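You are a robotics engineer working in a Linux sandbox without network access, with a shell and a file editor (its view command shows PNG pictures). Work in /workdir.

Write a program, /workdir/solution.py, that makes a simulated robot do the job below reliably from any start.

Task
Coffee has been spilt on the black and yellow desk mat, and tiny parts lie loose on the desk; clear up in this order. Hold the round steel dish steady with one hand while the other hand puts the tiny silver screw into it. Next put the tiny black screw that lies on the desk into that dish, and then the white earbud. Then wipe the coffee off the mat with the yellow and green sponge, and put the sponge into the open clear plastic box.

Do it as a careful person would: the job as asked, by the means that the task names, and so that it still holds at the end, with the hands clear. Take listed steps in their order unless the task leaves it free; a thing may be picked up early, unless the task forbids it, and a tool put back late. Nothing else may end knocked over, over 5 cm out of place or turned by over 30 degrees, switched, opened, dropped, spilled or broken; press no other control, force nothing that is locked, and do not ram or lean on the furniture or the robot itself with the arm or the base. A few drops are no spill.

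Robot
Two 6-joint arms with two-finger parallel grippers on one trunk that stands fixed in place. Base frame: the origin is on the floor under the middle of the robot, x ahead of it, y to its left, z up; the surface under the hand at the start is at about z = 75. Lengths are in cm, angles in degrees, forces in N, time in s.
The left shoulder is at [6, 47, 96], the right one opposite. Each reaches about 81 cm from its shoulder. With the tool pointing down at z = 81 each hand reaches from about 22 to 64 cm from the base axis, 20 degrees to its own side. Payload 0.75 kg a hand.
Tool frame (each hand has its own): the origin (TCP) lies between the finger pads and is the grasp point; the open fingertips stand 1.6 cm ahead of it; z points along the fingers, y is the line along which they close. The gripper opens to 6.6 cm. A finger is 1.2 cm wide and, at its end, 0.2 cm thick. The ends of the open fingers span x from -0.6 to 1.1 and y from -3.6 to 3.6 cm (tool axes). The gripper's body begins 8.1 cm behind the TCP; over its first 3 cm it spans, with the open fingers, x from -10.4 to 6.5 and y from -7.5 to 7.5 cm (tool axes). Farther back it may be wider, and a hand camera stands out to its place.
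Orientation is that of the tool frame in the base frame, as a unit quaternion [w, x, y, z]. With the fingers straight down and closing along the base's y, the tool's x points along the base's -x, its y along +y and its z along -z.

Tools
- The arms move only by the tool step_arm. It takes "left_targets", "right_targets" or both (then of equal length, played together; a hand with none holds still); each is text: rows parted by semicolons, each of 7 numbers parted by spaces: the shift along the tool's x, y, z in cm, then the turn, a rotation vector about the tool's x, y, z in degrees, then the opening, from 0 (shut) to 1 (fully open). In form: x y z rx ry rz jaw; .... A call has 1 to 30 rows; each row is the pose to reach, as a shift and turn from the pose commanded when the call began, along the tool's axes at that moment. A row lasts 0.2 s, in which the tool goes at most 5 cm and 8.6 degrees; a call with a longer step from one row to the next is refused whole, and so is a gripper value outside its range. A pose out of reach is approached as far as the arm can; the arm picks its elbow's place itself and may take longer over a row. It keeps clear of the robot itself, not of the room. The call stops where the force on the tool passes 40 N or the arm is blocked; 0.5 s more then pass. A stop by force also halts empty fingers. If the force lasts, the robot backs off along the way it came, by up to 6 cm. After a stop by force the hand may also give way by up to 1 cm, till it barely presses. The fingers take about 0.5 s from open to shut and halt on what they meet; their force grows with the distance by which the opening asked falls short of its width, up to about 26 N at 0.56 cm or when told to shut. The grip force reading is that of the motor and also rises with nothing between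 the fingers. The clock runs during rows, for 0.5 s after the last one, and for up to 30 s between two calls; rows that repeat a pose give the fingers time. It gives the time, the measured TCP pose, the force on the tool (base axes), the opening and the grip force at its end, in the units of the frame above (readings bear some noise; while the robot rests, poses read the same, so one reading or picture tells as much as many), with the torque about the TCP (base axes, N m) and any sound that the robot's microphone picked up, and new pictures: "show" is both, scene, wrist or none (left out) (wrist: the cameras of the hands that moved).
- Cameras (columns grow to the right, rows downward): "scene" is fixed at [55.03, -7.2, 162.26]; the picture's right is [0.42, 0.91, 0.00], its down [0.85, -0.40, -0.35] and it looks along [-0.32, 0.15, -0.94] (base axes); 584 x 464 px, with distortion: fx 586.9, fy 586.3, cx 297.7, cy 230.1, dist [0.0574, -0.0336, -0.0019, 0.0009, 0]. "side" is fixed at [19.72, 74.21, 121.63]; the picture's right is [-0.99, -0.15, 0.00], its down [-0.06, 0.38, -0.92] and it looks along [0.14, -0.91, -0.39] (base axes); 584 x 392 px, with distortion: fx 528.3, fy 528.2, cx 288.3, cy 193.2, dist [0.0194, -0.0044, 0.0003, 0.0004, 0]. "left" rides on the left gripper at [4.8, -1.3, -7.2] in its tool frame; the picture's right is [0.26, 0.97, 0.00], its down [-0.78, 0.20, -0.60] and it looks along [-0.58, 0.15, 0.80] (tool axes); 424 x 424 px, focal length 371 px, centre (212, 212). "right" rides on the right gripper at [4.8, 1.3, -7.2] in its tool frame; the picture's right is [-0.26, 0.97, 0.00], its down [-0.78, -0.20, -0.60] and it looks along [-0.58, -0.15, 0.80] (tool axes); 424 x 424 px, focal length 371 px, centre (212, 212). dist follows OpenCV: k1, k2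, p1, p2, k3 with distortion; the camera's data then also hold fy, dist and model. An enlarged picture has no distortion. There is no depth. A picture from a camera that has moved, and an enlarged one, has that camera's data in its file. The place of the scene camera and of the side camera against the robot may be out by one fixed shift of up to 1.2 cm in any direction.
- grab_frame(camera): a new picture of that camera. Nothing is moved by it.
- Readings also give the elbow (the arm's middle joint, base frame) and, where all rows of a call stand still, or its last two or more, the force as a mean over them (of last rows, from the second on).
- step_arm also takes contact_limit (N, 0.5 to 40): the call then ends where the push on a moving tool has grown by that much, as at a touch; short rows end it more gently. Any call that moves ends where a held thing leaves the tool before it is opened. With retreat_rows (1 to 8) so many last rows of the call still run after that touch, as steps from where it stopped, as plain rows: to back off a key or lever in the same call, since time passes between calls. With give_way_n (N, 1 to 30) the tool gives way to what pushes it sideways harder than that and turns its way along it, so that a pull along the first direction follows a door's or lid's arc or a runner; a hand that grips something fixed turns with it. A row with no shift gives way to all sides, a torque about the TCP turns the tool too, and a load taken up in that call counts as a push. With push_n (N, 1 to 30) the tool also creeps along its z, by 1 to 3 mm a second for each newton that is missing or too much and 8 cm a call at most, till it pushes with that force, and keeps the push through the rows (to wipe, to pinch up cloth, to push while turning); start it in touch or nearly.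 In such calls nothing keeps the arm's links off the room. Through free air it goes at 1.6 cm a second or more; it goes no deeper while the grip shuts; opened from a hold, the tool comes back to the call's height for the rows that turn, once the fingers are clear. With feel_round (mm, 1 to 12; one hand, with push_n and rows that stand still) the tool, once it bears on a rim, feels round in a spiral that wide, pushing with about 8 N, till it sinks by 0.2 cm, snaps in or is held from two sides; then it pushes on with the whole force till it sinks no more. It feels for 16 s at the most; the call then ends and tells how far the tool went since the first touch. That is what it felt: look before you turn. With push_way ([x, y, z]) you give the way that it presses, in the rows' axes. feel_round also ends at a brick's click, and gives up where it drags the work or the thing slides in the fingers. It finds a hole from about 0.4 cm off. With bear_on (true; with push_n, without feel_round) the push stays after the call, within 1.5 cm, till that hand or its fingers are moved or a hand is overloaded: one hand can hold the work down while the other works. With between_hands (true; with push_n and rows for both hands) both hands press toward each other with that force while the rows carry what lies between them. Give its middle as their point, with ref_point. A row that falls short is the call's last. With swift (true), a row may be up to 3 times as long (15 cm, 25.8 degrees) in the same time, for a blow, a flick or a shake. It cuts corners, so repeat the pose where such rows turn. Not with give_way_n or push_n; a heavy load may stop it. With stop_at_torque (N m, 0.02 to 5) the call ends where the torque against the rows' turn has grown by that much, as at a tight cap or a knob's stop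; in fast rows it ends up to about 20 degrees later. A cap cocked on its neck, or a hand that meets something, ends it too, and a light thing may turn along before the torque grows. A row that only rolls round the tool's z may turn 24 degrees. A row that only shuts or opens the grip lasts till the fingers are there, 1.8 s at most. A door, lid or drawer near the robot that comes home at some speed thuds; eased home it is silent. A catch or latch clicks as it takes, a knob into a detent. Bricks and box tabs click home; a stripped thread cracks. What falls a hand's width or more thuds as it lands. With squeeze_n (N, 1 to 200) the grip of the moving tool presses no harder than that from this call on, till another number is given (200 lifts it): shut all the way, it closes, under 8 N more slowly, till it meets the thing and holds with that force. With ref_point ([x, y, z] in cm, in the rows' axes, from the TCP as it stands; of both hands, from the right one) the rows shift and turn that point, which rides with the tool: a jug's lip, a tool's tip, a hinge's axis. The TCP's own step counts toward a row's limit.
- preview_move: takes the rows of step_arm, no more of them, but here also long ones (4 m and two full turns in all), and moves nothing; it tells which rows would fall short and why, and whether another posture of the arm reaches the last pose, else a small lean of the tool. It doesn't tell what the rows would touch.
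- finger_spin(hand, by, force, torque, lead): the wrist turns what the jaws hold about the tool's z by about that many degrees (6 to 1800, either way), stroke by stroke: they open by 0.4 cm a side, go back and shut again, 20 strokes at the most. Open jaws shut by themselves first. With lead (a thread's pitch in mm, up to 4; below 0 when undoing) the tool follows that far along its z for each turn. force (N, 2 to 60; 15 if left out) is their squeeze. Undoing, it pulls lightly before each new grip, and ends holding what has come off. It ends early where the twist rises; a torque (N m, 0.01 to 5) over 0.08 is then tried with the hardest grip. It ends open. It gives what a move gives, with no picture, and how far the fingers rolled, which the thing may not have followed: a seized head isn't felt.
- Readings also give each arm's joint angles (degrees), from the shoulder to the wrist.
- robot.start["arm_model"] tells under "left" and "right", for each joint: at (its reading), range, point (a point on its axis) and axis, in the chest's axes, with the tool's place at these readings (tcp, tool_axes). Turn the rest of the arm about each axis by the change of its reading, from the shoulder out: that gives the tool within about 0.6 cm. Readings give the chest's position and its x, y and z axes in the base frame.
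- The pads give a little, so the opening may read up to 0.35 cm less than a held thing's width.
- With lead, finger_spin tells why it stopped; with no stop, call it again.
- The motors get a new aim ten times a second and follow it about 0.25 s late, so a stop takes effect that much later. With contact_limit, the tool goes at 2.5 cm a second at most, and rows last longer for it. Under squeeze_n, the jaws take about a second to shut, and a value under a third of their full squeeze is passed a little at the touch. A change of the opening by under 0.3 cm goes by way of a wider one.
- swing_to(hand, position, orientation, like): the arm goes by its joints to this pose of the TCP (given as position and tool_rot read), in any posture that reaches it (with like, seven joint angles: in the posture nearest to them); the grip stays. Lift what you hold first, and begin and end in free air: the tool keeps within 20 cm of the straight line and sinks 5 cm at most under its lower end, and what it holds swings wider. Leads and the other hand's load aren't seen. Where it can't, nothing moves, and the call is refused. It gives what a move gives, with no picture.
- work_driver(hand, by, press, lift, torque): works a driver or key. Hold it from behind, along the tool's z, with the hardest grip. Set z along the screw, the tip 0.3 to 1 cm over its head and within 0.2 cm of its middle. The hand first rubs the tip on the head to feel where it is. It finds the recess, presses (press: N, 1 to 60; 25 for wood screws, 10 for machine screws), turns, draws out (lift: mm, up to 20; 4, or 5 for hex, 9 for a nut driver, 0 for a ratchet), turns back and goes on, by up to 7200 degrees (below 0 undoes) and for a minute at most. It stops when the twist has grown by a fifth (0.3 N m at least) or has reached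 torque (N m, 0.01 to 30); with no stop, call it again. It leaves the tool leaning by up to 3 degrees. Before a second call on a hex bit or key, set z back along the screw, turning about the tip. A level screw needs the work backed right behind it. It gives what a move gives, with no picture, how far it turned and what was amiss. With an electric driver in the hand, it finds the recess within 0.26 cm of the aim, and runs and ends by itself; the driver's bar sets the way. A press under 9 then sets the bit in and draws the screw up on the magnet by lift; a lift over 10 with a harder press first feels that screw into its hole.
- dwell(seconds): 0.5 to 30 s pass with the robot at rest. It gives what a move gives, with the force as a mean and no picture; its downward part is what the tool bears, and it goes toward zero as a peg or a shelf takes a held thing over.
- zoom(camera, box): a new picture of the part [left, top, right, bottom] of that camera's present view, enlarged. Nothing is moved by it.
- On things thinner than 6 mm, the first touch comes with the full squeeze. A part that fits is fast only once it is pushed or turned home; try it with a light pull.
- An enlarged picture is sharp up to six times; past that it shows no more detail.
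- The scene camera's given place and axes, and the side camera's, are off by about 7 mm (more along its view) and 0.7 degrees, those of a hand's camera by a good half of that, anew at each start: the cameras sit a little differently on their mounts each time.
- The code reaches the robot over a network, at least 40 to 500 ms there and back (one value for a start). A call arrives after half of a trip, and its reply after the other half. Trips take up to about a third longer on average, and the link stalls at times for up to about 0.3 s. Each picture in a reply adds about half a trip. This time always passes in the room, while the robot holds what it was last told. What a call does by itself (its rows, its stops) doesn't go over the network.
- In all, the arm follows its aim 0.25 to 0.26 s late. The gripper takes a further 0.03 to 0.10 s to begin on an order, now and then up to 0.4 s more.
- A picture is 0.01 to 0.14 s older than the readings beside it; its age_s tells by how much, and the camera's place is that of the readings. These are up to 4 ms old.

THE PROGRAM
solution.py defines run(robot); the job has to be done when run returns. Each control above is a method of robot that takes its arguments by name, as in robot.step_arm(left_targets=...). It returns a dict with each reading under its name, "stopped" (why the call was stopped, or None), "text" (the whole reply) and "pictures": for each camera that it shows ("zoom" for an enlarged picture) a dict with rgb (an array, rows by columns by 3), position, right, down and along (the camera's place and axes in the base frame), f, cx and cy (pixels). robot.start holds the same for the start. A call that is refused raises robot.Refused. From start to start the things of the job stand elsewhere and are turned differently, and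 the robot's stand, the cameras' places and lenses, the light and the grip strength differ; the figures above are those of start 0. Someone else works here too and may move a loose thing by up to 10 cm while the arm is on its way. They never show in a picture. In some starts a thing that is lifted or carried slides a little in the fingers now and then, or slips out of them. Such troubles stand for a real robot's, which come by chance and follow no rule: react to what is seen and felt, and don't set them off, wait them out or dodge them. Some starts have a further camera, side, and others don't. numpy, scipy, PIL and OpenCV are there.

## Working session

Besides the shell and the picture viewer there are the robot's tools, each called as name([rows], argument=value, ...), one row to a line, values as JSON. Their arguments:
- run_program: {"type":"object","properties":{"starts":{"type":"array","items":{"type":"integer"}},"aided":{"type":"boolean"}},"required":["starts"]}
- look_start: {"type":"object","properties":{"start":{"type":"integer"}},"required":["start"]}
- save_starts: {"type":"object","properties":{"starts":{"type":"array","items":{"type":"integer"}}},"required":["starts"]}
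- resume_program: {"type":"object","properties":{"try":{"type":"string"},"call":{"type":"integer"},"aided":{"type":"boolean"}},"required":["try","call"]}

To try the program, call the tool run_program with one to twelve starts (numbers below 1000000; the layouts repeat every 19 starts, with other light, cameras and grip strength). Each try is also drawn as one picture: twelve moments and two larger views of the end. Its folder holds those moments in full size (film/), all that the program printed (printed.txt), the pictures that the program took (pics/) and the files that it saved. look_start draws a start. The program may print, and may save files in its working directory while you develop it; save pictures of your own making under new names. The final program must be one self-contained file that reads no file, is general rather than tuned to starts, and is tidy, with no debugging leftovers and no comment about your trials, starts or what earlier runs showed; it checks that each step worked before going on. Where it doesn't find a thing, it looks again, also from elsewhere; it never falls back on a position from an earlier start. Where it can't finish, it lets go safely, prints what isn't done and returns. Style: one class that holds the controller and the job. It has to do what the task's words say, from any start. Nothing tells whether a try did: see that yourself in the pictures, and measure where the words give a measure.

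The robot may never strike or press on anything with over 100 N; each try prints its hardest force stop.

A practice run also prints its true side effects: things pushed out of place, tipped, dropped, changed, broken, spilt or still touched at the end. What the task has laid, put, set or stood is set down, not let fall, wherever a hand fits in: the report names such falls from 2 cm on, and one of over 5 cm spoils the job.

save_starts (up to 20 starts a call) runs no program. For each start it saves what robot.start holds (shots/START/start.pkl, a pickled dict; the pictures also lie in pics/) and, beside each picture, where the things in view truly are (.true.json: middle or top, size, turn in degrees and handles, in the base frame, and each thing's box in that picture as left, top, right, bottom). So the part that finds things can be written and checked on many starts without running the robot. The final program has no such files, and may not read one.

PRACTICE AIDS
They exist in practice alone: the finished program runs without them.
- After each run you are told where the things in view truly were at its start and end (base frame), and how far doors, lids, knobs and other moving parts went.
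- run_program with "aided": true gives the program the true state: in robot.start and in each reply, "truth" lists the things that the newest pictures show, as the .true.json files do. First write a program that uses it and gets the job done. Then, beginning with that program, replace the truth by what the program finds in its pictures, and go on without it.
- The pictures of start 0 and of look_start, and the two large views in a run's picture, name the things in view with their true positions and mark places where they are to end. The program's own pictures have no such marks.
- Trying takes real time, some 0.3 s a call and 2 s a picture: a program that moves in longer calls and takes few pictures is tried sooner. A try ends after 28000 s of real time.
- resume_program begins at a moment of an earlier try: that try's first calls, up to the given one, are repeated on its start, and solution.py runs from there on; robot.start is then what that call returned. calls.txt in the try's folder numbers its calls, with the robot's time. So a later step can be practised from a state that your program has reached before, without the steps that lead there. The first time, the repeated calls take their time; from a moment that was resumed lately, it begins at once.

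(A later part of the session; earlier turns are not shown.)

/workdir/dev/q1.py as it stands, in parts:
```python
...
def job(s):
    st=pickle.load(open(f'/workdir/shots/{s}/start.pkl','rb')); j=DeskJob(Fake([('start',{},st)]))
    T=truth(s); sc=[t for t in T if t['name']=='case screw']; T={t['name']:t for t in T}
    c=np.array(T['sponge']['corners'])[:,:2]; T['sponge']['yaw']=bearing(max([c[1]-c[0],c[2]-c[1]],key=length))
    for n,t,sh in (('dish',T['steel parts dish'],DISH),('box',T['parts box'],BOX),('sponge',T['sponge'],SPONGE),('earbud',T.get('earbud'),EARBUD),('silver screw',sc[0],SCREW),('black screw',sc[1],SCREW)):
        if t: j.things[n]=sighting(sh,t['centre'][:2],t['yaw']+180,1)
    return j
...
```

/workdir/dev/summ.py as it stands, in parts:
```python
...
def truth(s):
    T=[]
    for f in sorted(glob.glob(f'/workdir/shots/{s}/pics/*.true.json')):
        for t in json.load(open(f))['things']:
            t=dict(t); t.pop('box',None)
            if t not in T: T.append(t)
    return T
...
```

```bash
cd /workdir; cat src/m_job.py
```

```text
# ---------------------------------------------------------------- controller and job

class Setback(Exception):
    """A step went wrong: the hands let go and retreat, and the step is tried again."""


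class DeskJob:
    def __init__(self, robot):
        self.robot = robot
        self.reading = robot.start
        self.left, self.right = self.arms = [self.make_arm("left", 1), self.make_arm("right", -1)]
        self.scene = make_view(robot.start["pictures"]["scene"])
        self.wood = {}
        self.things = {}
        self.stowed = {}
        self.coffee = None

    # -------- arm state

    def make_arm(self, name, side):
        model, chest = self.reading["arm_model"][name], np.array(self.reading["chest position"])
        axis, point = np.array(model["axis"])[JOINTS], np.array(model["point"])[JOINTS] + chest
        tcp, axes = self.read_tool(name)
        camera = make_view(self.reading["pictures"][name])
        at = np.radians(model["at"])[JOINTS]
        return SimpleNamespace(
            name=name, side=side, at=at, axis=axis / length(axis)[:, None], point=point, shoulder=point[1],
            tcp=model["tcp"] + chest, tool_axes=squared_up(np.transpose(model["tool_axes"])),
            camera_place=(camera.place - tcp) @ axes, camera_axes=axes.T @ camera.axes,
            offset=np.zeros(6), aim=at.copy(), opening=OPEN, hold=None, easy_yaw=-45.0 * side,
            home=np.array([28.0, 48.0 * side, 101.0, 0.0, 0.0, -20.0 * side]))

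    def read_tool(self, name):
        w, x, y, z = self.reading[name + "_tool_rot"]
        return np.array(self.reading[name + "_position"], float), Rotation.from_quat([x, y, z, w]).as_matrix()

    def motors(self, arm):
        coarse = np.radians(self.reading[arm.name + "_joint angles"])[JOINTS]
        return inverse(arm, *self.read_tool(arm.name), coarse)

    def pose(self, arm):
        tcp, axes, _ = forward(arm, self.motors(arm) + arm.offset)
        return pose_from(tcp + axes @ TIP, axes, arm.easy_yaw)

    def width(self, arm):
        return self.reading[arm.name + "_grip_width"]

    def other(self, arm):
        return self.right if arm is self.left else self.left

    # -------- motion

    def play(self, arm, goals, free):
        """One call, a row for each set of joint angles. Every joint is led by the lag that its friction causes."""
        angles = self.motors(arm)
        lead = arm.aim - angles
        origin, origin_axes, _ = forward(arm, arm.aim + JOINT_SAG)
        rows = []
        for goal in goals:
            wanted = np.clip(lead + 12 * (goal - angles), -JOINT_LAG, JOINT_LAG)
            lead = lead + np.clip(wanted - lead, -0.7 * JOINT_LAG - 0.3 * abs(lead), 0.7 * JOINT_LAG + 0.3 * abs(lead))
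            angles = goal
            tcp, axes, _ = forward(arm, angles + lead + JOINT_SAG)
            rows.append(np.r_[(tcp - origin) @ origin_axes, np.degrees(turn_vector(origin_axes.T @ axes)),
                              arm.opening / OPEN])
        arm.aim = angles + lead
        if not self.send(arm, rows):
            return False
        if free:
            reached = self.motors(arm)
            arm.aim = reached + np.clip(lead + 0.25 * (angles - reached), -1.2 * JOINT_LAG, 1.2 * JOINT_LAG)
        return True

    def send(self, arm, rows, **options):
        """Play the rows. False where they ended early because the load seemed to leave the fingers."""
        text = "; ".join(" ".join(f"{value:.4f}" for value in row) for row in rows)
        self.reading = self.robot.step_arm(**{arm.name + "_targets": text}, **options)
        stop = self.reading["stopped"]
        if stop:
            arm.aim = self.motors(arm) - JOINT_SAG
            if "left the tool" not in stop:
                raise Setback(stop)
        return not stop

    def move(self, arm, *path, speed=2.2, opening=None, free=True):
        """Follow straight lines through the poses, easing in and out; speed is in cm a row."""
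        here, knots, marks = self.pose(arm), [self.motors(arm)], [0.0]
        for pose in path:
            way, twist = length((pose - here).reshape(2, 3))
            count = int(max(way / 5, twist / 12)) + 1
            for knot in np.linspace(here, pose, count + 1)[1:]:
                knot = within_reach(arm, knot)
                axes = axes_of(knot)
                knots.append(inverse(arm, knot[:3] - axes @ TIP, axes, knots[-1] + arm.offset) - arm.offset)
                marks.append(marks[-1] + max(way / speed, twist / min(5.0, 4 * speed), 1e-3) / count)
            here = pose
        pace = np.cumsum(np.r_[0.1, 0.3, 0.6, np.ones(max(0, int(marks[-1]) - 1)), 0.6, 0.3, 0.1])
        goals = np.transpose([np.interp(pace / pace[-1] * marks[-1], marks, joint) for joint in np.transpose(knots)])
        arm.opening = arm.opening if opening is None else opening
        return all(self.play(arm, part, free) for part in np.array_split(goals, (len(goals) + 29) // 30))

    def grip(self, arm, opening, squeeze=200):
        arm.opening = opening
        for _ in range(3):
            if self.send(arm, [[0, 0, 0, 0, 0, 0, opening / OPEN]] * 2, squeeze_n=squeeze):
                break

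    def withdraw(self, arm):
        """Draw the fingers out the way they went in."""
        if self.pose(arm)[2] < HOVER - 0.5:
            self.move(arm, backed_to(self.pose(arm), HOVER + 0.5), speed=1.0)

    def hover(self, arm, pose, opening=None, height=HOVER):
        """Go over the top of everything to a place from which the fingers can slide down into the pose."""
        here, goal = self.pose(arm), backed_to(pose, height)
        self.move(arm, at_height(here, max(here[2], CRUISE - 2)), at_height(goal, max(height + 3, CRUISE)), opening=opening)
        self.move(arm, goal, speed=1.0)

    def descend(self, arm, pose):
        """Go down in two stages, so that the second starts from a known lag."""
        self.move(arm, backed_to(pose, pose[2] + 1.5), speed=1.0)
        self.move(arm, pose, speed=0.6, free=False)

    def park(self, arm):
        self.withdraw(arm)
        here = self.pose(arm)
        if length((here - arm.home)[:3]) > 5:
            self.move(arm, at_height(here, max(here[2], CRUISE + 2)), arm.home)

    # -------- cameras

    def placed(self, view):
        """The view with all that is known by now about its camera."""
        view = changed(view, wood=self.wood.get(view.camera))
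        if view.camera == "scene":
            return changed(view, place=self.scene.place, axes=self.scene.axes)
        return mounted(view, getattr(self, view.camera))

    def past_arms(self, view):
        """The view at its true place, with the arms that stand in it masked."""
        view = self.placed(view)
        for arm in self.arms:
            if arm.name != view.camera:
                balls = arm_at(arm, self.pose(arm), round(self.width(arm), 1))
                depths = (balls[:, :3] - view.place) @ view.axes[:, 2]
                for pixel, depth, radius in zip(project(view, balls[:, :3]), depths, balls[:, 3] + 1):
                    if depth > 5:
                        cv2.circle(view.clear, pixel.astype(int).tolist(), int(radius / depth * view.focal[0]), 0, -1)
        return view

    def hand_view(self, arm):
        view = make_view(self.robot.grab_frame(camera=arm.name)["pictures"][arm.name])
        view = changed(view, place=arm.camera_place, axes=arm.camera_axes, camera=arm.name, motors=self.motors(arm))
        for side, backs in product((-1, 1), ((0, 5), (5, 7), (7, 9))):
            corners = np.vstack([finger_section(side, self.width(arm), back) for back in backs])
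            cv2.fillConvexPoly(view.clear, cv2.convexHull(project(view, corners).astype(np.int32)), 0)
        return self.past_arms(changed(view, clear=cv2.erode(view.clear, disc(4))))

    def scene_view(self, box):
        picture = self.robot.zoom(camera="scene", box=[int(edge) for edge in box])["pictures"]["zoom"]
        return self.past_arms(changed(make_view(picture), camera="scene"))

    def scene_close_up(self, area):
        size = np.array(self.scene.rgb.shape[1::-1])
        pixels = project(self.scene, poses_from(area[:2], area[2:], [DESK, BOX.top]))
        first = np.clip(pixels.min(0), 0, size - 80)
        return self.scene_view([*first, *np.clip(pixels.max(0), first + 80, size)])

    def scene_tiles(self, area=WORK_AREA):
        """Enlarged, overlapping parts of the scene picture that cover the area."""
        size = np.array(self.scene.rgb.shape[1::-1])
        tile = (size + 50) // 3
        pixels = project(self.scene, at_level(grid_over(area, 1.0), DESK)).reshape(-1, 2)
        corners = [np.array(share) * (size - tile) for share in product((0, 0.5, 1), repeat=2)]
        return [self.scene_view([*corner, *(corner + tile)]) for corner in corners
                if np.all((pixels > corner + 8) & (pixels < corner + tile - 8), 1).sum() > 40]

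    # -------- calibration

    def tour(self, arm):
        """Pictures of the arm's half of the desk from many sides."""
        views = []
        for stop in ((33, 30, 99, 0, 0, -10), (46, 26, 96, 0, -12, -100), (44, 17, 88, 12, 12, -125),
                     (33, 13, 98, 8, 0, -25), (40, 4, 92, -8, 14, -75), (32, 2, 92, 0, 12, -5),
                     (38, 9, 85, -18, 18, -40), (35, 15, 93, 0, 8, 55)):
            self.move(arm, np.array(stop, float) * [1, arm.side, 1, 1, arm.side, arm.side], opening=OPEN)
            self.reading = self.robot.dwell(seconds=0.5)
            views.append(self.hand_view(arm))
        self.move(arm, arm.home)
        return views

    def calibrate(self, tiles, tours):
        """Fit joint offsets and camera places so that all views agree on the desk top."""
        grid = grid_over(WORK_AREA, GRAIN_STEP)
        textures, seen = zip(*(grain(tile, grid) for tile in tiles))
        reference = (np.sum(textures, 0) / np.maximum(np.sum(seen, 0), 1)).astype(np.float32)
        bare = cv2.blur(share_of(tiles, grid, DESK, is_wood)[0], (31, 31))
        mounts = [fit_fingertips(views, arm.camera_place, arm.camera_axes) for arm, views in zip(self.arms, tours)]
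        matches = [[], []]
        for found, views in zip(matches, tours):
            for view in views:
                match = register(view, grid, reference)
                if match is not None:
                    rays, places = match
                    on_wood = sample(bare, (places - grid[0, 0])[:, ::-1] / GRAIN_STEP) > 0.5
                    found.append((view, rays, at_level(places, DESK) - self.scene.place, np.where(on_wood, DESK, MAT)))
        if min(map(len, matches)) < 3:
            return False
        spread = np.r_[[1.0] * 3, [0.012] * 3, ([0.02] * 3 + [0.04] * 3 + [0.02] * 3 + [0.005] * 3) * 2]

        def fitted(arm, mount, values):
            twist = turn(values[9:])
            return dict(offset=values[:6], camera_axes=twist @ arm.camera_axes,
                        camera_place=TIP + twist @ (mount - TIP) + values[6:9])

        def landing(place, rays, levels):
            return place[:2] + rays[:, :2] * ((levels - place[2]) / rays[:, 2])[:, None]

        def misfit(scaled):
            values, gaps = scaled * spread, []
            for arm, mount, found, part in zip(self.arms, mounts, matches, values[6:].reshape(2, 12)):
                arm = changed(arm, **fitted(arm, mount, part))
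                for view, rays, scene_rays, levels in found:
                    view = mounted(view, arm)
                    gaps.append(landing(view.place, rays @ view.axes.T, levels)
                                - landing(self.scene.place + values[:3], scene_rays @ turn(values[3:6]).T, levels))
            gaps = np.concatenate(gaps).ravel()
            return np.r_[gaps / 0.12 / (1 + (gaps / 0.08) ** 2) ** 0.3, scaled]

        values = least_squares(misfit, np.zeros(len(spread))).x * spread
        self.scene = changed(self.scene, place=self.scene.place + values[:3], axes=turn(values[3:6]) @ self.scene.axes)
        for arm, mount, part in zip(self.arms, mounts, values[6:].reshape(2, 12)):
            vars(arm).update(fitted(arm, mount, part))
        return True
```

```bash
cd /workdir; cat src/n_steps.py; cat dev/build.py dev/tail_log.py dev/tail_job.py dev/o.sh dev/q1.py
```

```text
    # -------- the map of the desk

    def prepare(self):
        for arm in self.arms:
            self.park(arm)
        tours = [self.tour(arm) for arm in self.arms]
        tiles = self.scene_tiles()
        self.wood = {views[0].camera: wood_hue(views) for views in (tiles, *tours)}
        if not self.calibrate([self.placed(tile) for tile in tiles], tours):
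            raise Setback("the cameras could not be matched to each other")
        self.chart([self.placed(view) for view in tiles + tours[0] + tours[1]])

    def chart(self, views):
        """Find all that is still on the desk. True where nothing is missing."""
        found = {"dish": find_rim(views, WORK_AREA, DISH), "box": find_rim(views, WORK_AREA, BOX),
                 "sponge": find_sponge(views, WORK_AREA)}
        views = [without(view, filter(None, found.values())) for view in views]
        if self.coffee is None:
            self.coffee = next(iter(find_coffee(views, WORK_AREA)), None)
        if "earbud" not in self.stowed:
            found["earbud"] = find_earbud(views, WORK_AREA)
            views = [without(view, filter(None, [found["earbud"]])) for view in views]
        for name in ("silver screw", "black screw"):
            if name not in self.stowed:
                found[name] = find_screw(views, WORK_AREA, name == "black screw")
        self.things = {name: thing for name, thing in found.items() if thing}
        print("chart", {n: (t.place, round(t.yaw), round(t.score, 2)) for n, t in self.things.items()})  #DEV
        return all(found.values()) and self.coffee is not None

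    def survey(self):
        """Map the desk anew: from the scene camera and, where something is missing, from the hands too."""
        views = self.scene_tiles()
        if not self.chart(views):
            self.chart(views + self.tour(self.left) + self.tour(self.right))

    def thing(self, name):
        if name not in self.things:
            raise Setback(f"the {name} is not in sight")
        return self.things[name]

    def follow(self, name, *arms):
        """Look for the dish or the box again. Gives how far it has been moved."""
        thing = self.thing(name)
        area = around(thing.place, 19)
        found = find_rim([self.scene_close_up(area), *map(self.hand_view, arms)], area, thing.shape)
        print("follow", name, found and (found.place - thing.place, round(found.yaw - thing.yaw), found.score))  #DEV
        if not found:
            raise Setback(f"the {name} is no longer where it was")
        if length(found.place - thing.place) > 0.6:
            self.things[name] = found
        return length(self.things[name].place - thing.place)

    # -------- planning

    def choose(self, arm, poses, costs, opening, ignore=(), balls=NO_BALLS):
        """The cheapest of the poses that is in reach and has room, and its cost."""
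        poses[:, 5] = (poses[:, 5] - arm.easy_yaw + 180) % 360 - 180 + arm.easy_yaw
        twist = abs(poses[:, 5] - arm.easy_yaw)
        costs = np.where((stretch(arm, poses) < REACH - 0.6) & (twist < 140), costs + (twist / 100) ** 2, np.inf)
        best = None, np.inf
        for batch in np.array_split(np.argsort(costs), len(costs) // 400 + 1):
            if costs[batch[0]] >= best[1]:
                break
            body = arm_at(arm, poses[batch], opening)
            bulky = body[:, body[0, :, 3] > 0]
            room = [(bulky[..., 2] - bulky[..., 3]).min(1) - DESK - 3, gap_to_balls(body, balls)]
            room += [gap_to_thing(body, thing) for name, thing in self.things.items() if name not in ignore]
            room = np.min(room, 0)
            total = np.where(room > -0.3, costs[batch] + 16 * np.maximum(0.8 - room, 0) ** 2, np.inf)
            if total.min() < best[1]:
                best = poses[batch[np.argmin(total)]], total.min()
        return best

    def plan_pick(self, arm, name, balls=NO_BALLS):
        """Pose, cost and opening for gripping a part that lies on the desk."""
        part, plans = self.thing(name), []
        for opening, extra in ((3.4, 1.0), (4.4, 0.0)) if part.shape is EARBUD else ((1.3, 1.0), (2.0, 0.0)):
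            if part.shape is EARBUD:
                poses = poses_from([part.place], [DESK + EARBUD_RADIUS], leans(40, 4), range(0, 360, 20))
                poses[:, :3] += 0.65 * axes_of(poses)[..., 2]
                poses[:, 2] = np.maximum(poses[:, 2], resting_on(poses, opening, DESK + 0.2)[:, 2])
                costs, ease = extra, (20, 14)
            else:
                skews = np.add.outer([0, 180], range(-45, 46, 15)).ravel()
                poses = poses_from([part.place + 0.35 * heading(part.yaw)], [DESK + 0.3], leans(32, 4), part.yaw + skews)
                poses[:, :3] += 0.3 * axes_of(poses)[..., 2]
                poses = resting_on(poses, opening, DESK)
                costs, ease = extra + (((poses[:, 5] - part.yaw + 90) % 180 - 90) / 20) ** 2, (14, 10)
            costs = costs + ((np.degrees(np.arcsin(axes_of(poses)[:, 2, :2])) / ease) ** 2).sum(1)
            plans.append((*self.choose(arm, poses, costs, opening, [name], balls), opening))
        return min(plans, key=lambda plan: plan[1])

    def plan_drop(self, arm, yaw, opening, balls=NO_BALLS):
        """Pose and cost for letting a part go just over the floor of the dish."""
        dish = self.thing("dish")
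        spots = np.vstack([[0, 0], 2.6 * heading(np.arange(0, 360, 45))])
        poses = poses_from(dish.place + spots, [DISH_FLOOR], leans(42, 7), yaw + np.arange(-120, 121, 30))
        poses = resting_on(poses, opening, DISH_FLOOR + 0.45)
        offsets = poses[:, :2] - dish.place
        costs = (length(poses[:, 3:5]) / 25) ** 2 + (length(offsets) / 4) ** 2 + ((poses[:, 5] - yaw) / 150) ** 2
        for spot in self.stowed.values():
            costs += np.maximum(2.6 - length(offsets - spot), 0) ** 2
        ring = heading(np.arange(0, 360, 5))
        wall = np.vstack([at_level(dish.place + radius * ring, z) for radius, z in ((7.3, DISH.top), (6.6, DISH_FLOOR + 1))])
        return self.choose(arm, poses, costs, opening, ["dish"], np.vstack([at_level(wall, 0.8), balls]))

    def plan_holds(self, arm):
        """Poses and costs for pinching the rim of the dish at various places on the arm's side."""
        for way in arm.side * np.array([90, 120, 60, 150, 30]):
            rim = self.thing("dish").place + 7.25 * heading(way)
            poses = poses_from([rim], [DISH.top - 0.1], [RIM_LEAN * heading(way)], [way - 90, way + 90])
            poses[:, :3] += axes_of(poses)[..., 2]
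            pose, cost = self.choose(arm, poses, abs(heading(way)[0]), RIM_OPENING, ["dish"])
            if pose is not None:
                yield pose, cost

    def plan_watch(self, arm, place, busy):
        """Pose for keeping a place in view from beside the space that the other arm needs."""
        ways, distances, tilts = poses_from(range(0, 360, 10), [30, 35, 40], [0, 10, 20]).T
        poses = np.c_[np.zeros((len(ways), 3)), -tilts[:, None] * heading(ways), ways]
        axes = axes_of(poses)
        eye = at_level(place, DESK + 3) - distances[:, None] * (axes @ arm.camera_axes @ [0, -0.15, 1])
        poses[:, :3] = eye - axes @ (arm.camera_place - TIP)
        costs = (distances - 30) / 10 + tilts / 15 + np.where(poses[:, 0] < 24, np.inf, 0)
        pose = self.choose(arm, poses, costs, OPEN, (), busy + [0, 0, 0, 3])[0]
        return arm.home if pose is None else pose

    def plan_stowing(self, name, steadied):
        """Choose the hand that takes the part, its poses, and where the other hand holds the dish."""
        best = SimpleNamespace(cost=np.inf)
        for least, arm in sorted(((self.plan_pick(arm, name)[1], arm) for arm in self.arms), key=lambda pair: pair[0]):
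            helper = self.other(arm)
            for hold, hold_cost in self.plan_holds(helper) if steadied else [(None, 0)]:
                if least + hold_cost >= best.cost:
                    continue
                balls = arm_at(helper, hold, RIM_OPENING) + [0, 0, 0, 1.3] if steadied else NO_BALLS
                pick, pick_cost, opening = self.plan_pick(arm, name, balls)
                drop, drop_cost = (None, np.inf) if pick is None else self.plan_drop(arm, pick[5], opening, balls)
                if hold_cost + pick_cost + drop_cost >= best.cost:
                    continue
                over_pick, over_drop = backed_to(pick, HOVER), backed_to(drop, HOVER)
                busy = swept_by(arm, [arm.home, at_height(over_pick, CRUISE), pick, over_pick, over_drop, drop,
                                      at_height(over_drop, CRUISE + 2), arm.home], opening)
                if gap_to_balls(busy, balls) > -0.5:
                    best = SimpleNamespace(cost=hold_cost + pick_cost + drop_cost, arm=arm, pick=pick, opening=opening,
                                           drop=drop, hold=hold, busy=busy)
        if best.cost == np.inf:
            raise Setback(f"neither hand can bring the {name} to the dish")
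        print("plan", name, best.arm.name, best.pick, best.opening, best.drop, best.hold, round(best.cost, 1))  #DEV
        return best

    # -------- the small parts

    def holds(self, arm):
        least, most = arm.hold.widths
        return least <= self.width(arm) <= most and self.reading[arm.name + "_grasp_force"] > 1.5

    def carry(self, arm, *path, speed=1.3, free=True):
        for pose in path:
            for _ in range(4):
                arrived = self.move(arm, pose, speed=speed, free=free)
                print("carry", self.pose(arm), self.width(arm), self.reading[arm.name + "_grasp_force"], self.reading["stopped"])  #DEV
                if not self.holds(arm):
                    raise Setback(f"the {arm.hold.name} is not in the fingers")
                if arrived:
                    break

    def hold_dish(self, arm, pose):
        self.hover(arm, pose, RIM_OPENING)
        if self.follow("dish", arm):
            raise Setback("the dish has been moved")
        self.descend(arm, pose)
        arm.hold = SimpleNamespace(name="dish", pose=pose, opening=RIM_OPENING, widths=(0.05, 1.2))
        self.grip(arm, 0.0, squeeze=8)
        print("dish", self.pose(arm) - pose, self.width(arm), self.reading[arm.name + "_grasp_force"])  #DEV
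        snap(self, pose)  #DEV
        if not self.holds(arm):
            raise Setback("the fingers missed the rim of the dish")

    def pick_up(self, arm, name, pose, opening):
        part = self.thing(name)
        self.hover(arm, pose, opening)
        views, area = [self.hand_view(arm)], around(part.place, 5)
        if part.shape is EARBUD:
            seen = find_earbud(views, area)
        else:
            seen = min(screws_in(views[0], area), key=lambda screw: length(screw.place - part.place), default=None)
        print("seen", seen and (seen.place - part.place, round(seen.yaw - part.yaw), seen.score, seen.shade))  #DEV
        if not seen or length(seen.place - part.place) > 1 or abs(np.sin(np.radians(seen.yaw - part.yaw))) > 0.5:
            raise Setback(f"the {name} is no longer where it was")
        pose = shifted(pose, *(seen.place - part.place))
        if part.shape is EARBUD:
            self.descend(arm, pose)
            arm.hold = SimpleNamespace(name=name, pose=pose, opening=opening, widths=(1.4, 3.0))
            self.grip(arm, 0.0, squeeze=12)
        else:
            self.descend(arm, shifted(pose, z=-PRELOAD))
            print("touch", self.pose(arm) - pose)  #DEV
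            self.hand_view(arm)  #DEV
            self.move(arm, resting_on(pose, 0.6, DESK - PRELOAD), opening=0.9, free=False)
            arm.hold = SimpleNamespace(name=name, pose=shifted(pose, z=0.2), opening=opening, widths=(0.06, 1.7))
            self.grip(arm, 0.0)
        print("gripped", self.pose(arm) - pose, self.width(arm), self.reading[arm.name + "_grasp_force"])  #DEV
        self.hand_view(arm)  #DEV
        if not self.holds(arm):
            raise Setback(f"the fingers missed the {name}")
        del self.things[name]

    def set_into_dish(self, arm, pose):
        helper, opening = self.other(arm), arm.hold.opening
        for _ in range(4):
            for height in (DISH.top + 1.3, HOVER + 0.3):
                path = [backed_to(self.pose(arm), height), backed_to(pose, height)]
                body = swept_by(arm, path, opening)
                if "box" not in self.things or gap_to_thing(body, self.things["box"]) > 0.5:
                    break
            self.carry(arm, *path)
            snap(self, path[-1])  #DEV
            if helper.hold and not self.holds(helper):
                raise Setback("the dish is no longer held")
            if helper.hold or not self.follow("dish", helper):
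                break
            pose = self.plan_drop(arm, pose[5], opening)[0]
            if pose is None:
                raise Setback("the dish has been moved out of reach")
        self.carry(arm, backed_to(pose, pose[2] + 1.3), speed=1.0)
        self.carry(arm, pose, speed=0.6, free=False)
        self.grip(arm, self.width(arm) + 1.0)
        arm.hold = None
        self.withdraw(arm)

    def in_dish(self, name, views):
        """Where the part lies in the dish, from its middle, or None."""
        dish = self.thing("dish")
        area = around(dish.place, 7.5)
        found = find_earbud(views, area) if name == "earbud" else find_screw(views, area, name == "black screw", True)
        print("in dish", name, found and (found.place - dish.place, found.score, found.shade))  #DEV
        return found.place - dish.place if found else np.zeros(2)

    def stow(self, name, steadied=False):
        plan = self.plan_stowing(name, steadied)
        arm, helper = plan.arm, self.other(plan.arm)
        if steadied:
            self.hold_dish(helper, plan.hold)
        else:
            self.move(helper, self.plan_watch(helper, self.thing("dish").place, plan.busy), opening=OPEN)
        self.pick_up(arm, name, plan.pick, plan.opening)
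        self.set_into_dish(arm, plan.drop)
        self.grip(arm, 4.5)
        views = [self.hand_view(arm)]
        self.park(arm)
        views += [self.hand_view(helper)]  #DEV
        self.clear_hands()
        views += [self.scene_close_up(around(self.thing("dish").place, 7))]
        self.stowed[name] = self.in_dish(name, views)

    # -------- the sponge

    def take_sponge(self, arm):
        """The sponge is as wide as the open hand: one finger goes down first and nudges it in under the other."""
        sponge = self.thing("sponge")
        yaw = (sponge.yaw - arm.easy_yaw + 90) % 180 - 90 + arm.easy_yaw
        self.hover(arm, np.r_[sponge.place - 4 * heading(yaw), DESK, 0, 0, yaw], OPEN, HOVER + 2.5)
        seen = find_sponge([self.hand_view(arm)], around(sponge.place, 12))
        print("seen", seen and (seen.place - sponge.place, round(seen.yaw - sponge.yaw), seen.score))  #DEV
        if not seen or length(seen.place - sponge.place) > 1.5:
            raise Setback("the sponge is no longer where it was")
        yaw += (seen.yaw - yaw + 90) % 180 - 90

        def tilted(side, angle, out, z):
            across = side * heading(yaw + 90)
            reach, rise = OPEN / 2 * heading(angle)
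            return np.r_[seen.place + across * (OPEN / 2 + out - reach), z + rise, across * angle, yaw]

        def room(side):
            poses = np.array([tilted(side, 16, 0.6, DESK + 2.1), tilted(side, 0, -0.4, SPONGE_GRIP)])
            gaps = [gap_to_thing(hand_at(poses, OPEN), thing).min() for thing in self.things.values() if thing is not sponge]
            return min(*gaps, 2.0, REACH - stretch(arm, poses).max()) + 0.1 * heading(yaw + 90)[1] * side * arm.side

        side = max((-1, 1), key=room)
        print("room", room(-1), room(1))  #DEV
        pose = tilted(side, 0, -0.4, SPONGE_GRIP)
        self.move(arm, tilted(side, 16, 0.6, HOVER), speed=1.3)
        self.move(arm, tilted(side, 16, 0.6, DESK + 4), speed=1.0)
        for stage in ((16, 0.6), (16, -0.4), (0, -0.4)):
            self.move(arm, tilted(side, *stage, DESK + 2.1), speed=0.6)
        self.move(arm, pose, speed=0.6)
        arm.hold = SimpleNamespace(name="sponge", pose=pose, opening=OPEN, widths=(3.0, 5.5))
        self.grip(arm, 4.0)
        self.hand_view(arm)  #DEV
        del self.things["sponge"]
        self.carry(arm, shifted(pose, z=2.5))

    def wipe(self, arm):
        helper, middle = self.other(arm), self.coffee.mean(0)
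        area = around(middle, 9)
        for _ in range(5):
            centre = (self.coffee.min(0) + self.coffee.max(0)) / 2
            first, last = (np.r_[centre + [0, side * arm.side * STROKE], SPONGE_GRIP - 0.15, 0, 0, 0] for side in (-1, 1))
            self.carry(arm, shifted(first, z=2.6), shifted(first, z=1.4))
            self.carry(arm, first, last, first, speed=0.8, free=False)
            self.carry(arm, shifted(first, z=2.6), shifted(arm.hold.pose, z=2.5))
            views = [self.scene_close_up(area), self.hand_view(helper)]
            left_over = find_coffee(views, area)
            print("coffee", [(len(b), b.mean(0)) for b in left_over], [in_sight(v, at_level(self.coffee, MAT)).mean() for v in views])  #DEV
            if not left_over:
                self.coffee = np.empty((0, 2))
                return
            self.coffee = left_over[0]
        raise Setback("coffee is left on the mat")

    def set_into_box(self, arm):
        for _ in range(4):
            box = self.thing("box")
            yaw = (box.yaw - arm.easy_yaw + 90) % 180 - 90 + arm.easy_yaw
            pose = within_reach(arm, np.r_[box.place, BOX.top, 0, 0, yaw])
            self.carry(arm, at_height(self.pose(arm), BOX.top + 2.6), shifted(pose, z=2.6))
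            if not self.follow("box", self.other(arm)):
                break
        self.carry(arm, shifted(pose, z=0.3), shifted(pose, z=-1.6), speed=0.7)
        self.grip(arm, 5.5)
        arm.hold = None
        for depth, opening in ((1.2, 6.0), (0.4, OPEN)):
            self.move(arm, shifted(pose, z=-depth), speed=0.6)
            print("open", self.pose(arm) - pose)  #DEV
            self.grip(arm, opening)
            snap(self, pose)  #DEV
        self.move(arm, shifted(pose, z=2.0), speed=0.7)
        self.grip(arm, 3.0)
        self.descend(arm, at_height(pose, DESK + 3.0))
        snap(self, pose)  #DEV
        self.withdraw(arm)
        snap(self, pose)  #DEV

    def mop_up(self):
        arm, helper = self.left, self.right
        box, sponge = self.thing("box"), self.thing("sponge")
        stops = [np.r_[place, HOVER, 0, 0, yaw] for place, yaw in ((sponge.place, -135), (sponge.place, 45), (box.place, -90))]
        aid = self.plan_watch(helper, (box.place + self.coffee.mean(0)) / 2, swept_by(arm, stops, OPEN))
        print("watch", aid)  #DEV
        self.move(helper, aid, opening=OPEN)
        self.take_sponge(arm)
        self.wipe(arm)
        self.set_into_box(arm)
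        self.clear_hands()
        self.scene_close_up(around(box.place, 12))

    # -------- the whole job

    def clear_hands(self):
        """Put back what a hand still holds, let go, and park both arms; the hand on the dish goes last."""
        for arm in sorted(self.arms, key=lambda arm: bool(arm.hold) and arm.hold.name == "dish"):
            if arm.hold:
                self.grip(arm, arm.hold.opening)
                arm.hold = None
            self.park(arm)

    def run(self):
        self.prepare()
        for step in (lambda: self.stow("silver screw", True), lambda: self.stow("black screw"), lambda: self.stow("earbud"), self.mop_up):
            for _ in range(2):
                try:
                    step()
                    break
                except Setback as setback:
                    print("SETBACK", setback)
                    self.clear_hands()
                    self.survey()
import glob,sys
src=''.join(open(f).read() for f in sorted(glob.glob('/workdir/src/[a-y]_*.py')))
open('/workdir/dev/sol.py','w').write(src)
for t in sys.argv[1:]: src+=open('/workdir/dev/'+t).read()
open('/workdir/solution.py','w').write(src)


import pickle, sys, traceback, zlib
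class Logged:
    def __init__(s, r):
        s.r = r; s.start = r.start; s.Refused = r.Refused; s.log = [('start', {}, r.start)]
    def __getattr__(s, n):
        def f(**k):
            try: r = getattr(s.r, n)(**k)
            except s.Refused as e:
                s.log.append((n, k, {'refused': str(e)})); raise
            s.log.append((n, k, r)); return r
        return f
def run(robot):
    import builtins
    L = Logged(robot); out = open('out.txt', 'w'); old = builtins.print
    np.set_printoptions(precision=2, suppress=True, linewidth=170)
    def pr(*a, **k): old('[%d]' % (len(L.log) - 1), *a, file=out, flush=True)
    builtins.print = pr
    try: main(L)
    except Exception: pr(traceback.format_exc()); old('CRASH')
    finally:
        builtins.print = old; pickle.dump(L.log, open('log.pkl', 'wb'))
def snap(j,p,cam='side',r=45):
    if cam not in j.robot.start['pictures']: return
    v=make_view(j.robot.start['pictures'][cam]); u=project(v,np.array(p[:3],float)); h,w=v.rgb.shape[:2]
    u=np.clip(u,r,[w-r,h-r])
    j.robot.zoom(camera=cam,box=[int(x) for x in (*(u-r),*(u+r))])
def main(robot):
    DeskJob(robot).run()
sed 's/array(//g; s/np.float[0-9]*(//g; s/\([0-9]\.[0-9][0-9]\)[0-9]*/\1/g; s/  */ /g; s/[()]//g' /workdir/runs/$1/out.txt
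from replay import *
from sol import *
from summ import truth
import time
def job(s):
    st=pickle.load(open(f'/workdir/shots/{s}/start.pkl','rb')); j=DeskJob(Fake([('start',{},st)]))
    T=truth(s); sc=[t for t in T if t['name']=='case screw']; T={t['name']:t for t in T}
    c=np.array(T['sponge']['corners'])[:,:2]; T['sponge']['yaw']=bearing(max([c[1]-c[0],c[2]-c[1]],key=length))
    for n,t,sh in (('dish',T['steel parts dish'],DISH),('box',T['parts box'],BOX),('sponge',T['sponge'],SPONGE),('earbud',T.get('earbud'),EARBUD),('silver screw',sc[0],SCREW),('black screw',sc[1],SCREW)):
        if t: j.things[n]=sighting(sh,t['centre'][:2],t['yaw']+180,1)
    return j
if __name__=='__main__':
  import sol; sol.print=lambda *a:0
  np.set_printoptions(precision=0,suppress=True)
  for s in range(19):
    j=job(s); t0=time.time(); o=''
    for n in ('silver screw','black screw','earbud'):
        try:
            P=j.plan_stowing(n,n[0]=='s'); arm,pick,op,drop=P.arm,P.pick,P.opening,P.drop; aid=P.hold if n[0]=='s' else j.plan_watch(j.other(arm),drop[:2],P.busy); p=j.things.pop(n); j.stowed[n]=drop[:2]-j.things['dish'].place
            room=min(gap_to_thing(hand_at(pick,op),t) for t in j.things.values())
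            o+=' | %s pr%s sk%.0f y%.0f o%.1f r%.1f dl%.0f a%.0f'%(arm.name[0],np.degrees(np.arcsin(axes_of(pick)[2,:2])),(pick[5]-p.yaw+90)%180-90,pick[5],op,room,length(drop[3:5]),bearing(aid[:2]-j.things['dish'].place))
        except Setback as e: o+=' | '+str(e)
    print(s,o,'%.0fs'%(time.time()-t0))
```

```bash
cd /workdir/dev; sh o.sh 011_start0 | grep -v carry; cat replay.py summ.py mv.py pics.py; ls ../runs/011_start0; cat ../runs/011_start0/printed.txt | head -50
```

```text
[57] chart {'dish': [35.71, -4.88], 2, 0.77, 'box': [49.72, 11.52], 90, 0.74, 'sponge': [37.7 , 14.42], 8, 0.77, 'earbud': [48.25, -5.91], 0, 2.51, 'silver screw': [32.16, 5.27], 170, 4.58, 'black screw': [45.82, 0.55], 152, 5.66}
[57] plan silver screw left [31.86 5.29 75.22 -8. 8. -9.68] 2.0 [ 35.71 -4.88 77.3 -7. 28. -39.68] [ 35.71 -11.79 78.06 0. -20. 0. ] 2.9
[61] follow dish [-0.02, -0.01], -1, 0.68
[64] dish [ 0.16 0.17 -0.02 -0.28 -0.07 -0.45] 0.39 8.6
[68] seen [0.1 , 0.04], -2, 0.61, -0.09
[70] touch [ 0.09 -0.26 0.03 -0.32 0.75 0.01]
[73] gripped [ 0.17 -0.18 -0.08 -0.33 0.52 0.01] 0.21 25.4
[90] in dish silver screw [-0.27, 0.27], 2.10, -0.45
[90] plan black screw right [ 45.53 0.79 75.39 -4. -16. 2.19] 2.0 [37.55 -6.72 76.75 0. 0. 32.19] None 5.9
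[94] seen [ 0. , -0.04], -2, 1.03, -1.27
[96] touch [ 0. 0.22 0.03 -0.11 -0.58 -0.07]
[99] gripped [ 0.23 0.33 -0.18 -0.73 -0.83 -0.42] 0.5 26.1
[105] follow dish [-0.25, 0.24], 0, 0.67
[115] in dish black screw [-0.31, 0.21], 2.53, -0.73
[115] plan earbud right [48.29 -5.86 75.45 -4. -4. 40. ] 4.4 [33.87 -6.72 76.75 0. 0. 40. ] None 0.5
[119] seen None
[119] SETBACK the earbud is no longer where it was
[126] chart {'dish': [35.45, -4.58], 1, 0.79, 'box': [49.78, 11.44], 91, 0.93, 'sponge': [37.69, 14.41], 8, 0.81, 'earbud': [ 46.21, -14.56], 0, 0.81}
[126] plan earbud right [ 46.21 -14.56 75.45 0. 0. 40. ] 4.4 [33.61 -6.41 76.75 0. 0. 40. ] None 0.4
[130] seen [0.19, 0.12], 0, 0.55, 0.0
[133] gripped [-0.15 -0.15 -0.25 0.28 0.13 0.05] 2.23 10.4
[139] follow dish [-0. , -0.01], 1, 0.73
[149] in dish earbud None
[149] watch [ 29.42 1.41 98.74 -10. -17.32 60. ]
[153] seen [-0.1 , 0.06], 0, 0.71
[153] room 1.90 2.09
[172] coffee [] [0.42, 0.0]
[176] follow box [-0.17, -0.1 ], 2, 0.54
[180] open [ 0.01 0.11 -1.23 0.02 -0.38 0.17]
[183] open [ 0.09 -0.13 -0.26 -0.17 0.42 0.03]
import pickle,glob,numpy as np,cv2,sys
np.set_printoptions(precision=2,suppress=True,linewidth=190)
def load(run): return pickle.load(open(glob.glob(f'/workdir/runs/{run}/log.pkl')[0],'rb'))
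class End(BaseException): pass
class Fake:
    class Refused(Exception): pass
    def __init__(s,L,stop=10**9): s.L=L; s.start=L[0][2]; s.i=0; s.stop=stop
    def __getattr__(s,n):
        def f(**k):
            s.i+=1
            if s.i>=min(len(s.L),s.stop+1) or s.L[s.i][0]!=n: raise End(s.i,n)
            r=s.L[s.i][2]
            if 'refused' in r: raise s.Refused(r['refused'])
            return r
        return f
def module(run):
    import types
    m=types.ModuleType('m'); exec(open(glob.glob(f'/workdir/runs/{run}/solution.py')[0]).read(),m.__dict__); return m
def save(n,im): cv2.imwrite('/workdir/view/'+n+'.png',np.clip(im[...,::-1] if im.ndim==3 else im,0,255).astype(np.uint8))
def mosaic(ims,cols,n='a'):
    ims=[np.dstack([i]*3) if i.ndim==2 else i for i in ims]
    h=max(i.shape[0] for i in ims); w=max(i.shape[1] for i in ims); cols=min(cols,len(ims))
    M=np.zeros((h*((len(ims)+cols-1)//cols),w*cols,3))
    for k,i in enumerate(ims): M[k//cols*h:k//cols*h+i.shape[0],k%cols*w:k%cols*w+i.shape[1]]=i
    save(n,M)
import json,glob,pickle,sys
import numpy as np
def truth(s):
    T=[]
    for f in sorted(glob.glob(f'/workdir/shots/{s}/pics/*.true.json')):
        for t in json.load(open(f))['things']:
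            t=dict(t); t.pop('box',None)
            if t not in T: T.append(t)
    return T
if __name__=='__main__':
  for s in range(20):
    st=pickle.load(open(f'/workdir/shots/{s}/start.pkl','rb'))
    print('==',s,list(st['pictures']),st['left_position'],st['right_position'],st['pictures']['scene']['position'],st['pictures']['scene']['f'], st['chest position'])
    for t in truth(s):
        if t['name'] in('steel parts dish','case screw','earbud','sponge','parts box','opened home computer','iron stand'):
            print('  ',t['name'],t['centre'],t.get('size'),t.get('yaw'),t.get('tilt'),t.get('foot_top_z'),t.get('corners',''))
    print('   others',sorted(set(t['name'] for t in truth(s))))
from replay import *
for f in sorted(glob.glob(f'/workdir/runs/{sys.argv[1]}/log.pkl')):
    L=pickle.load(open(f,'rb')); last={}
    for i,e in enumerate(L):
        r=e[-1] if isinstance(e[-1],dict) else e[2]
        for t in r.get('truth') or []:
            if t['name'] in('steel parts dish','case screw','earbud','parts box','sponge'):
                P=last.setdefault(t['name'],[]); c=np.array(t['centre'])
                if not any(np.linalg.norm(c-p)<.4 for p in P):
                    if len(P)>=1+(t['name']=='case screw'): print(f[14:26],i,t['name'],P[-1],c)
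                    P.append(c)
from replay import *
L=load(sys.argv[1]); ims=[]
sel=eval('['+sys.argv[2]+']'); S=int(sys.argv[4]) if len(sys.argv)>4 else 400
for i in sel:
    if i>=len(L): continue
    for n,p in (L[i][2].get('pictures') or {}).items():
        im=np.array(p['rgb']); im=cv2.resize(im,None,fx=S/max(im.shape),fy=S/max(im.shape),interpolation=cv2.INTER_AREA)
        cv2.putText(im,str(i),(3,16),0,.55,(255,0,0),2); ims.append(im)
mosaic(ims,int(sys.argv[3]) if len(sys.argv)>3 else 3); print(len(ims))
calls.txt
film
film.png
log.pkl
out.txt
pics
printed.txt
solution.py
```

View /workdir/start0/pics/000_scene.png

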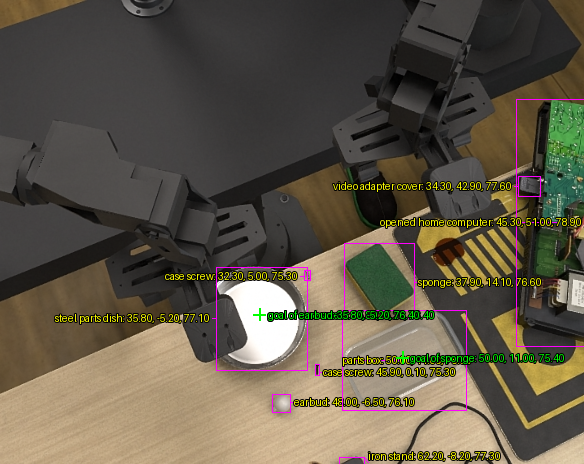

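```bash
cd /workdir/dev; cat > lay.py <<'E'
from q1 import *
np.set_printoptions(precision=1,suppress=True)
for s in range(19):
    j=job(s); T={t['name']:t for t in truth(s)}
    print(s,' '.join('%s %.0f,%.0f/%.0f'%(n[:3],*t.place,t.yaw%360) for n,t in j.things.items()), [ (n,t.get('centre')) for n,t in T.items() if 'coff' in n or 'spill' in n or 'stain' in n], 'cam',np.round(j.scene.place))
print({t['name']:(t.get('centre'),t.get('size'),t.get('yaw')) for t in truth(0)})
print({t['name']:(t.get('centre'),t.get('yaw')) for t in truth(3)})
E
python3 lay.py; cat p4.py | head -40; cat cache.py
```

```text
0 dis 36,-5/92 box 50,11/90 spo 38,14/8 ear 48,-6/152 sil 32,5/170 bla 46,0/155 [] cam [ 55.  -7. 162.]
1 dis 45,-12/88 box 55,11/90 spo 44,16/8 ear 38,-25/135 sil 42,-2/295 bla 44,8/102 [] cam [ 47.  -1. 169.]
2 dis 41,-4/90 box 50,11/90 spo 39,14/287 ear 38,-15/216 sil 32,5/66 bla 38,6/58 [] cam [ 55.  -2. 163.]
3 dis 41,1/90 box 50,16/90 spo 37,19/287 ear 38,-12/241 sil 35,10/330 bla 42,12/142 [] cam [ 25.  20. 167.]
4 dis 41,-4/90 box 50,11/90 spo 38,13/286 ear 53,-21/59 sil 31,-5/11 bla 33,6/43 [] cam [ 57.   6. 172.]
5 dis 46,-8/74 box 50,16/90 spo 39,20/4 ear 32,-13/202 sil 37,11/31 bla 43,12/204 [] cam [ 41.  13. 173.]
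6 dis 39,-8/340 box 50,11/90 spo 37,15/342 ear 38,-20/105 sil 39,7/227 bla 32,8/46 [] cam [ 53.   8. 165.]
7 dis 44,-10/34 box 50,11/90 spo 35,14/331 ear 35,-26/29 sil 38,8/135 bla 35,5/261 [] cam [ 91. -46. 110.]
8 dis 41,-4/90 box 50,11/90 spo 35,13/331 ear 40,-19/297 sil 31,4/129 bla 43,6/149 [] cam [ 42.  -3. 168.]
9 dis 41,-4/90 box 50,12/180 spo 34,15/356 ear 52,-14/265 sil 38,7/254 bla 42,6/97 [] cam [ 38.  -9. 170.]
10 dis 41,-4/90 box 50,11/90 spo 36,13/281 ear 43,-19/81 sil 35,7/150 bla 43,9/355 [] cam [ 59.   9. 164.]
11 dis 41,-4/90 box 50,11/90 spo 36,13/2 ear 41,-20/286 sil 37,7/82 bla 40,6/170 [] cam [ 51.  11. 166.]
12 dis 46,1/90 box 55,16/90 spo 43,19/89 ear 38,-12/60 sil 36,7/140 bla 36,5/169 [] cam [ 63.   7. 162.]
13 dis 41,-4/90 box 50,11/90 spo 39,15/359 ear 35,-27/245 sil 40,8/239 bla 32,6/176 [] cam [ 43.  -2. 170.]
14 dis 41,-10/180 box 50,11/90 spo 36,14/56 ear 47,-25/106 sil 31,-5/162 bla 40,7/351 [] cam [ 61.  -3. 168.]
15 dis 46,1/90 box 55,16/90 spo 42,18/78 ear 46,-24/152 sil 42,12/7 bla 45,11/344 [] cam [ 66.   2. 169.]
16 dis 38,-4/70 box 50,16/90 spo 36,20/0 ear 52,-14/3 sil 32,11/97 bla 40,14/327 [] cam [ 47.   8. 173.]
17 dis 46,-9/90 box 55,6/90 spo 43,8/358 ear 49,-35/92 sil 36,-10/323 bla 44,2/256 [] cam [ 33.   9. 173.]
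18 dis 41,-4/90 box 50,11/90 spo 35,14/61 ear 33,-16/319 sil 33,6/137 bla 43,8/208 [] cam [ 18.  20. 164.]
{'steel parts dish': ([35.8, -5.2, 77.1], [15.0, 14.6, 4.2], -88.0), 'case screw': ([45.9, 0.1, 75.3], [1.6, 0.6, 0.6], -25.0), 'parts dish': (None, [9.4, 9.4], -88.0), 'earbud': ([48.0, -6.5, 76.1], [2.4, 2.6, 2.2], -28.0), 'sponge': ([37.9, 14.1, 76.6], None, None), 'screw tub': (None, [13.0, 5.8], -90.0), 'parts box': ([50.0, 11.0, 78.0], [16.2, 9.0, 6.1], -90.0), 'soldering iron': ([62.2, -7.8, 78.8], [18.5, 1.7, 1.7], -90.0), 'iron stand': ([62.2, -8.2, 77.3], [17.5, 7.2, 4.7], -90.0), 'circuit board': ([60.6, -32.2, 76.0], [6.8, 4.8, 1.9], -114.0), 'video adapter cover': ([34.3, 42.9, 77.6], [2.7, 3.7, 0.6], -37.0), 'soldering station switch': ([68.7, 4.6, 82.0], None, None), 'opened home computer': ([45.3, 51.0, 78.9], [39.4, 29.4, 7.2], -37.0), 'temperature dial': ([68.8, 6.6, 78.1], None, None)}
{'steel parts dish': ([41.0, 1.0, 77.1], -90.0), 'case screw': ([41.8, 12.3, 75.3], -38.0), 'parts dish': (None, -90.0), 'earbud': ([37.8, -12.5, 76.1], 61.0), 'sponge': ([36.6, 18.9, 76.6], None), 'screw tub': (None, -90.0), 'video adapter cover': ([34.3, 47.9, 77.6], -37.0), 'parts box': ([50.0, 16.0, 78.0], -90.0), 'opened home computer': ([45.3, 56.0, 78.9], -37.0), 'soldering iron': ([62.2, -2.8, 78.8], -90.0), 'iron stand': ([62.2, -3.2, 77.3], -90.0), 'soldering station switch': ([68.7, 9.6, 82.0], None), 'iron cord': ([69.7, 20.1, 75.5], None), 'right key': ([73.6, 37.5, 77.6], None), 'circuit board': ([60.6, -18.2, 76.0], -86.0)}
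from replay import *
from sol import *
import time
def getC(s):
    C=pickle.load(open(f'/workdir/cache/{s}.pkl','rb'))
    S=[v for v in C['views'] if v.camera=='scene']; H=[v for v in C['views'] if v.camera!='scene']
    W={c:wood_hue([v for v in S+H[:16] if v.camera==c]) for c in('scene','left','right')}
    for v in C['views']: v.wood=W[v.camera]
    T={}
    for v in [None]+C['views']:
        TT=C['truth'] if v is None else v.truth or []
        sc=[t for t in TT if t['name']=='case screw']
        if len(sc)==2: T.setdefault('silver',sc[0]); T.setdefault('black',sc[1])
        for t in TT: T.setdefault(t['name'],t)
    c=np.array(T['sponge']['corners'])[:,:2]; T['sponge']['yaw']=bearing(max([c[1]-c[0],c[2]-c[1]],key=length))
    return S,H[:16],H[16:],T,W
def rep(f,t,m=180):
    if f is None: return '%22s'%'-'
    d=f.place-t['centre'][:2]
    return '%5.2f %5.2f %3.0f %4.2f%s'%(*d,(f.yaw-t['yaw']+m/2)%m-m/2,f.score,' %4.1f'%f.shade if hasattr(f,'shade') else '')
if __name__=='__main__':
  for s in range(19,29):
    S,H,V,T,W=getC(s); print(s,*W.values())
    for n,vs in(('S',S),('H',H)):
        t0=time.time()
        print(' ',n,rep(find_screw(vs,WORK_AREA,False),T['silver'],360),'|',rep(find_screw(vs,WORK_AREA,True),T['black'],360),'|',rep(find_earbud(vs,WORK_AREA),T['earbud'],1),'|',
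          rep(find_rim(vs,WORK_AREA,DISH),T['steel parts dish'],1),'|',rep(find_rim(vs,WORK_AREA,BOX),T['parts box']),'|',rep(find_sponge(vs,WORK_AREA),T['sponge']),'%.0fs'%(time.time()-t0))
from replay import *
import os,types
os.makedirs('/workdir/cache',exist_ok=True)
for run in sys.argv[1:]:
    L=load(run); m=module(run); views=[]; J=[]
    hv=m.DeskJob.hand_view; sv=m.DeskJob.scene_view
    def h(s,a,*k,**kw):
        v=hv(s,a,*k,**kw); v.call=s.robot.i; v.truth=L[s.robot.i][2].get('truth'); views.append(v); J.append(s); return v
    def g(s,*k,**kw):
        v=sv(s,*k,**kw); v.call=s.robot.i; v.truth=L[s.robot.i][2].get('truth'); views.append(v); return v
    m.DeskJob.hand_view=h; m.DeskJob.scene_view=g; m.print=lambda *a:0
    try: m.main(Fake(L))
    except End as e: print('end',e)
    j=J[0]; out=[]
    for v in views:
        out.append(m.changed(v,place=j.scene.place,axes=j.scene.axes) if v.camera=='scene' else j.placed(getattr(j,v.camera),v))
    pickle.dump(dict(views=out,scene=j.scene,arms=j.arms,truth=L[0][2].get('truth')),open(f'/workdir/cache/{run.split("start")[1]}.pkl','wb'))
    print(run,len(out),np.degrees(j.left.offset),np.degrees(j.right.offset))
```

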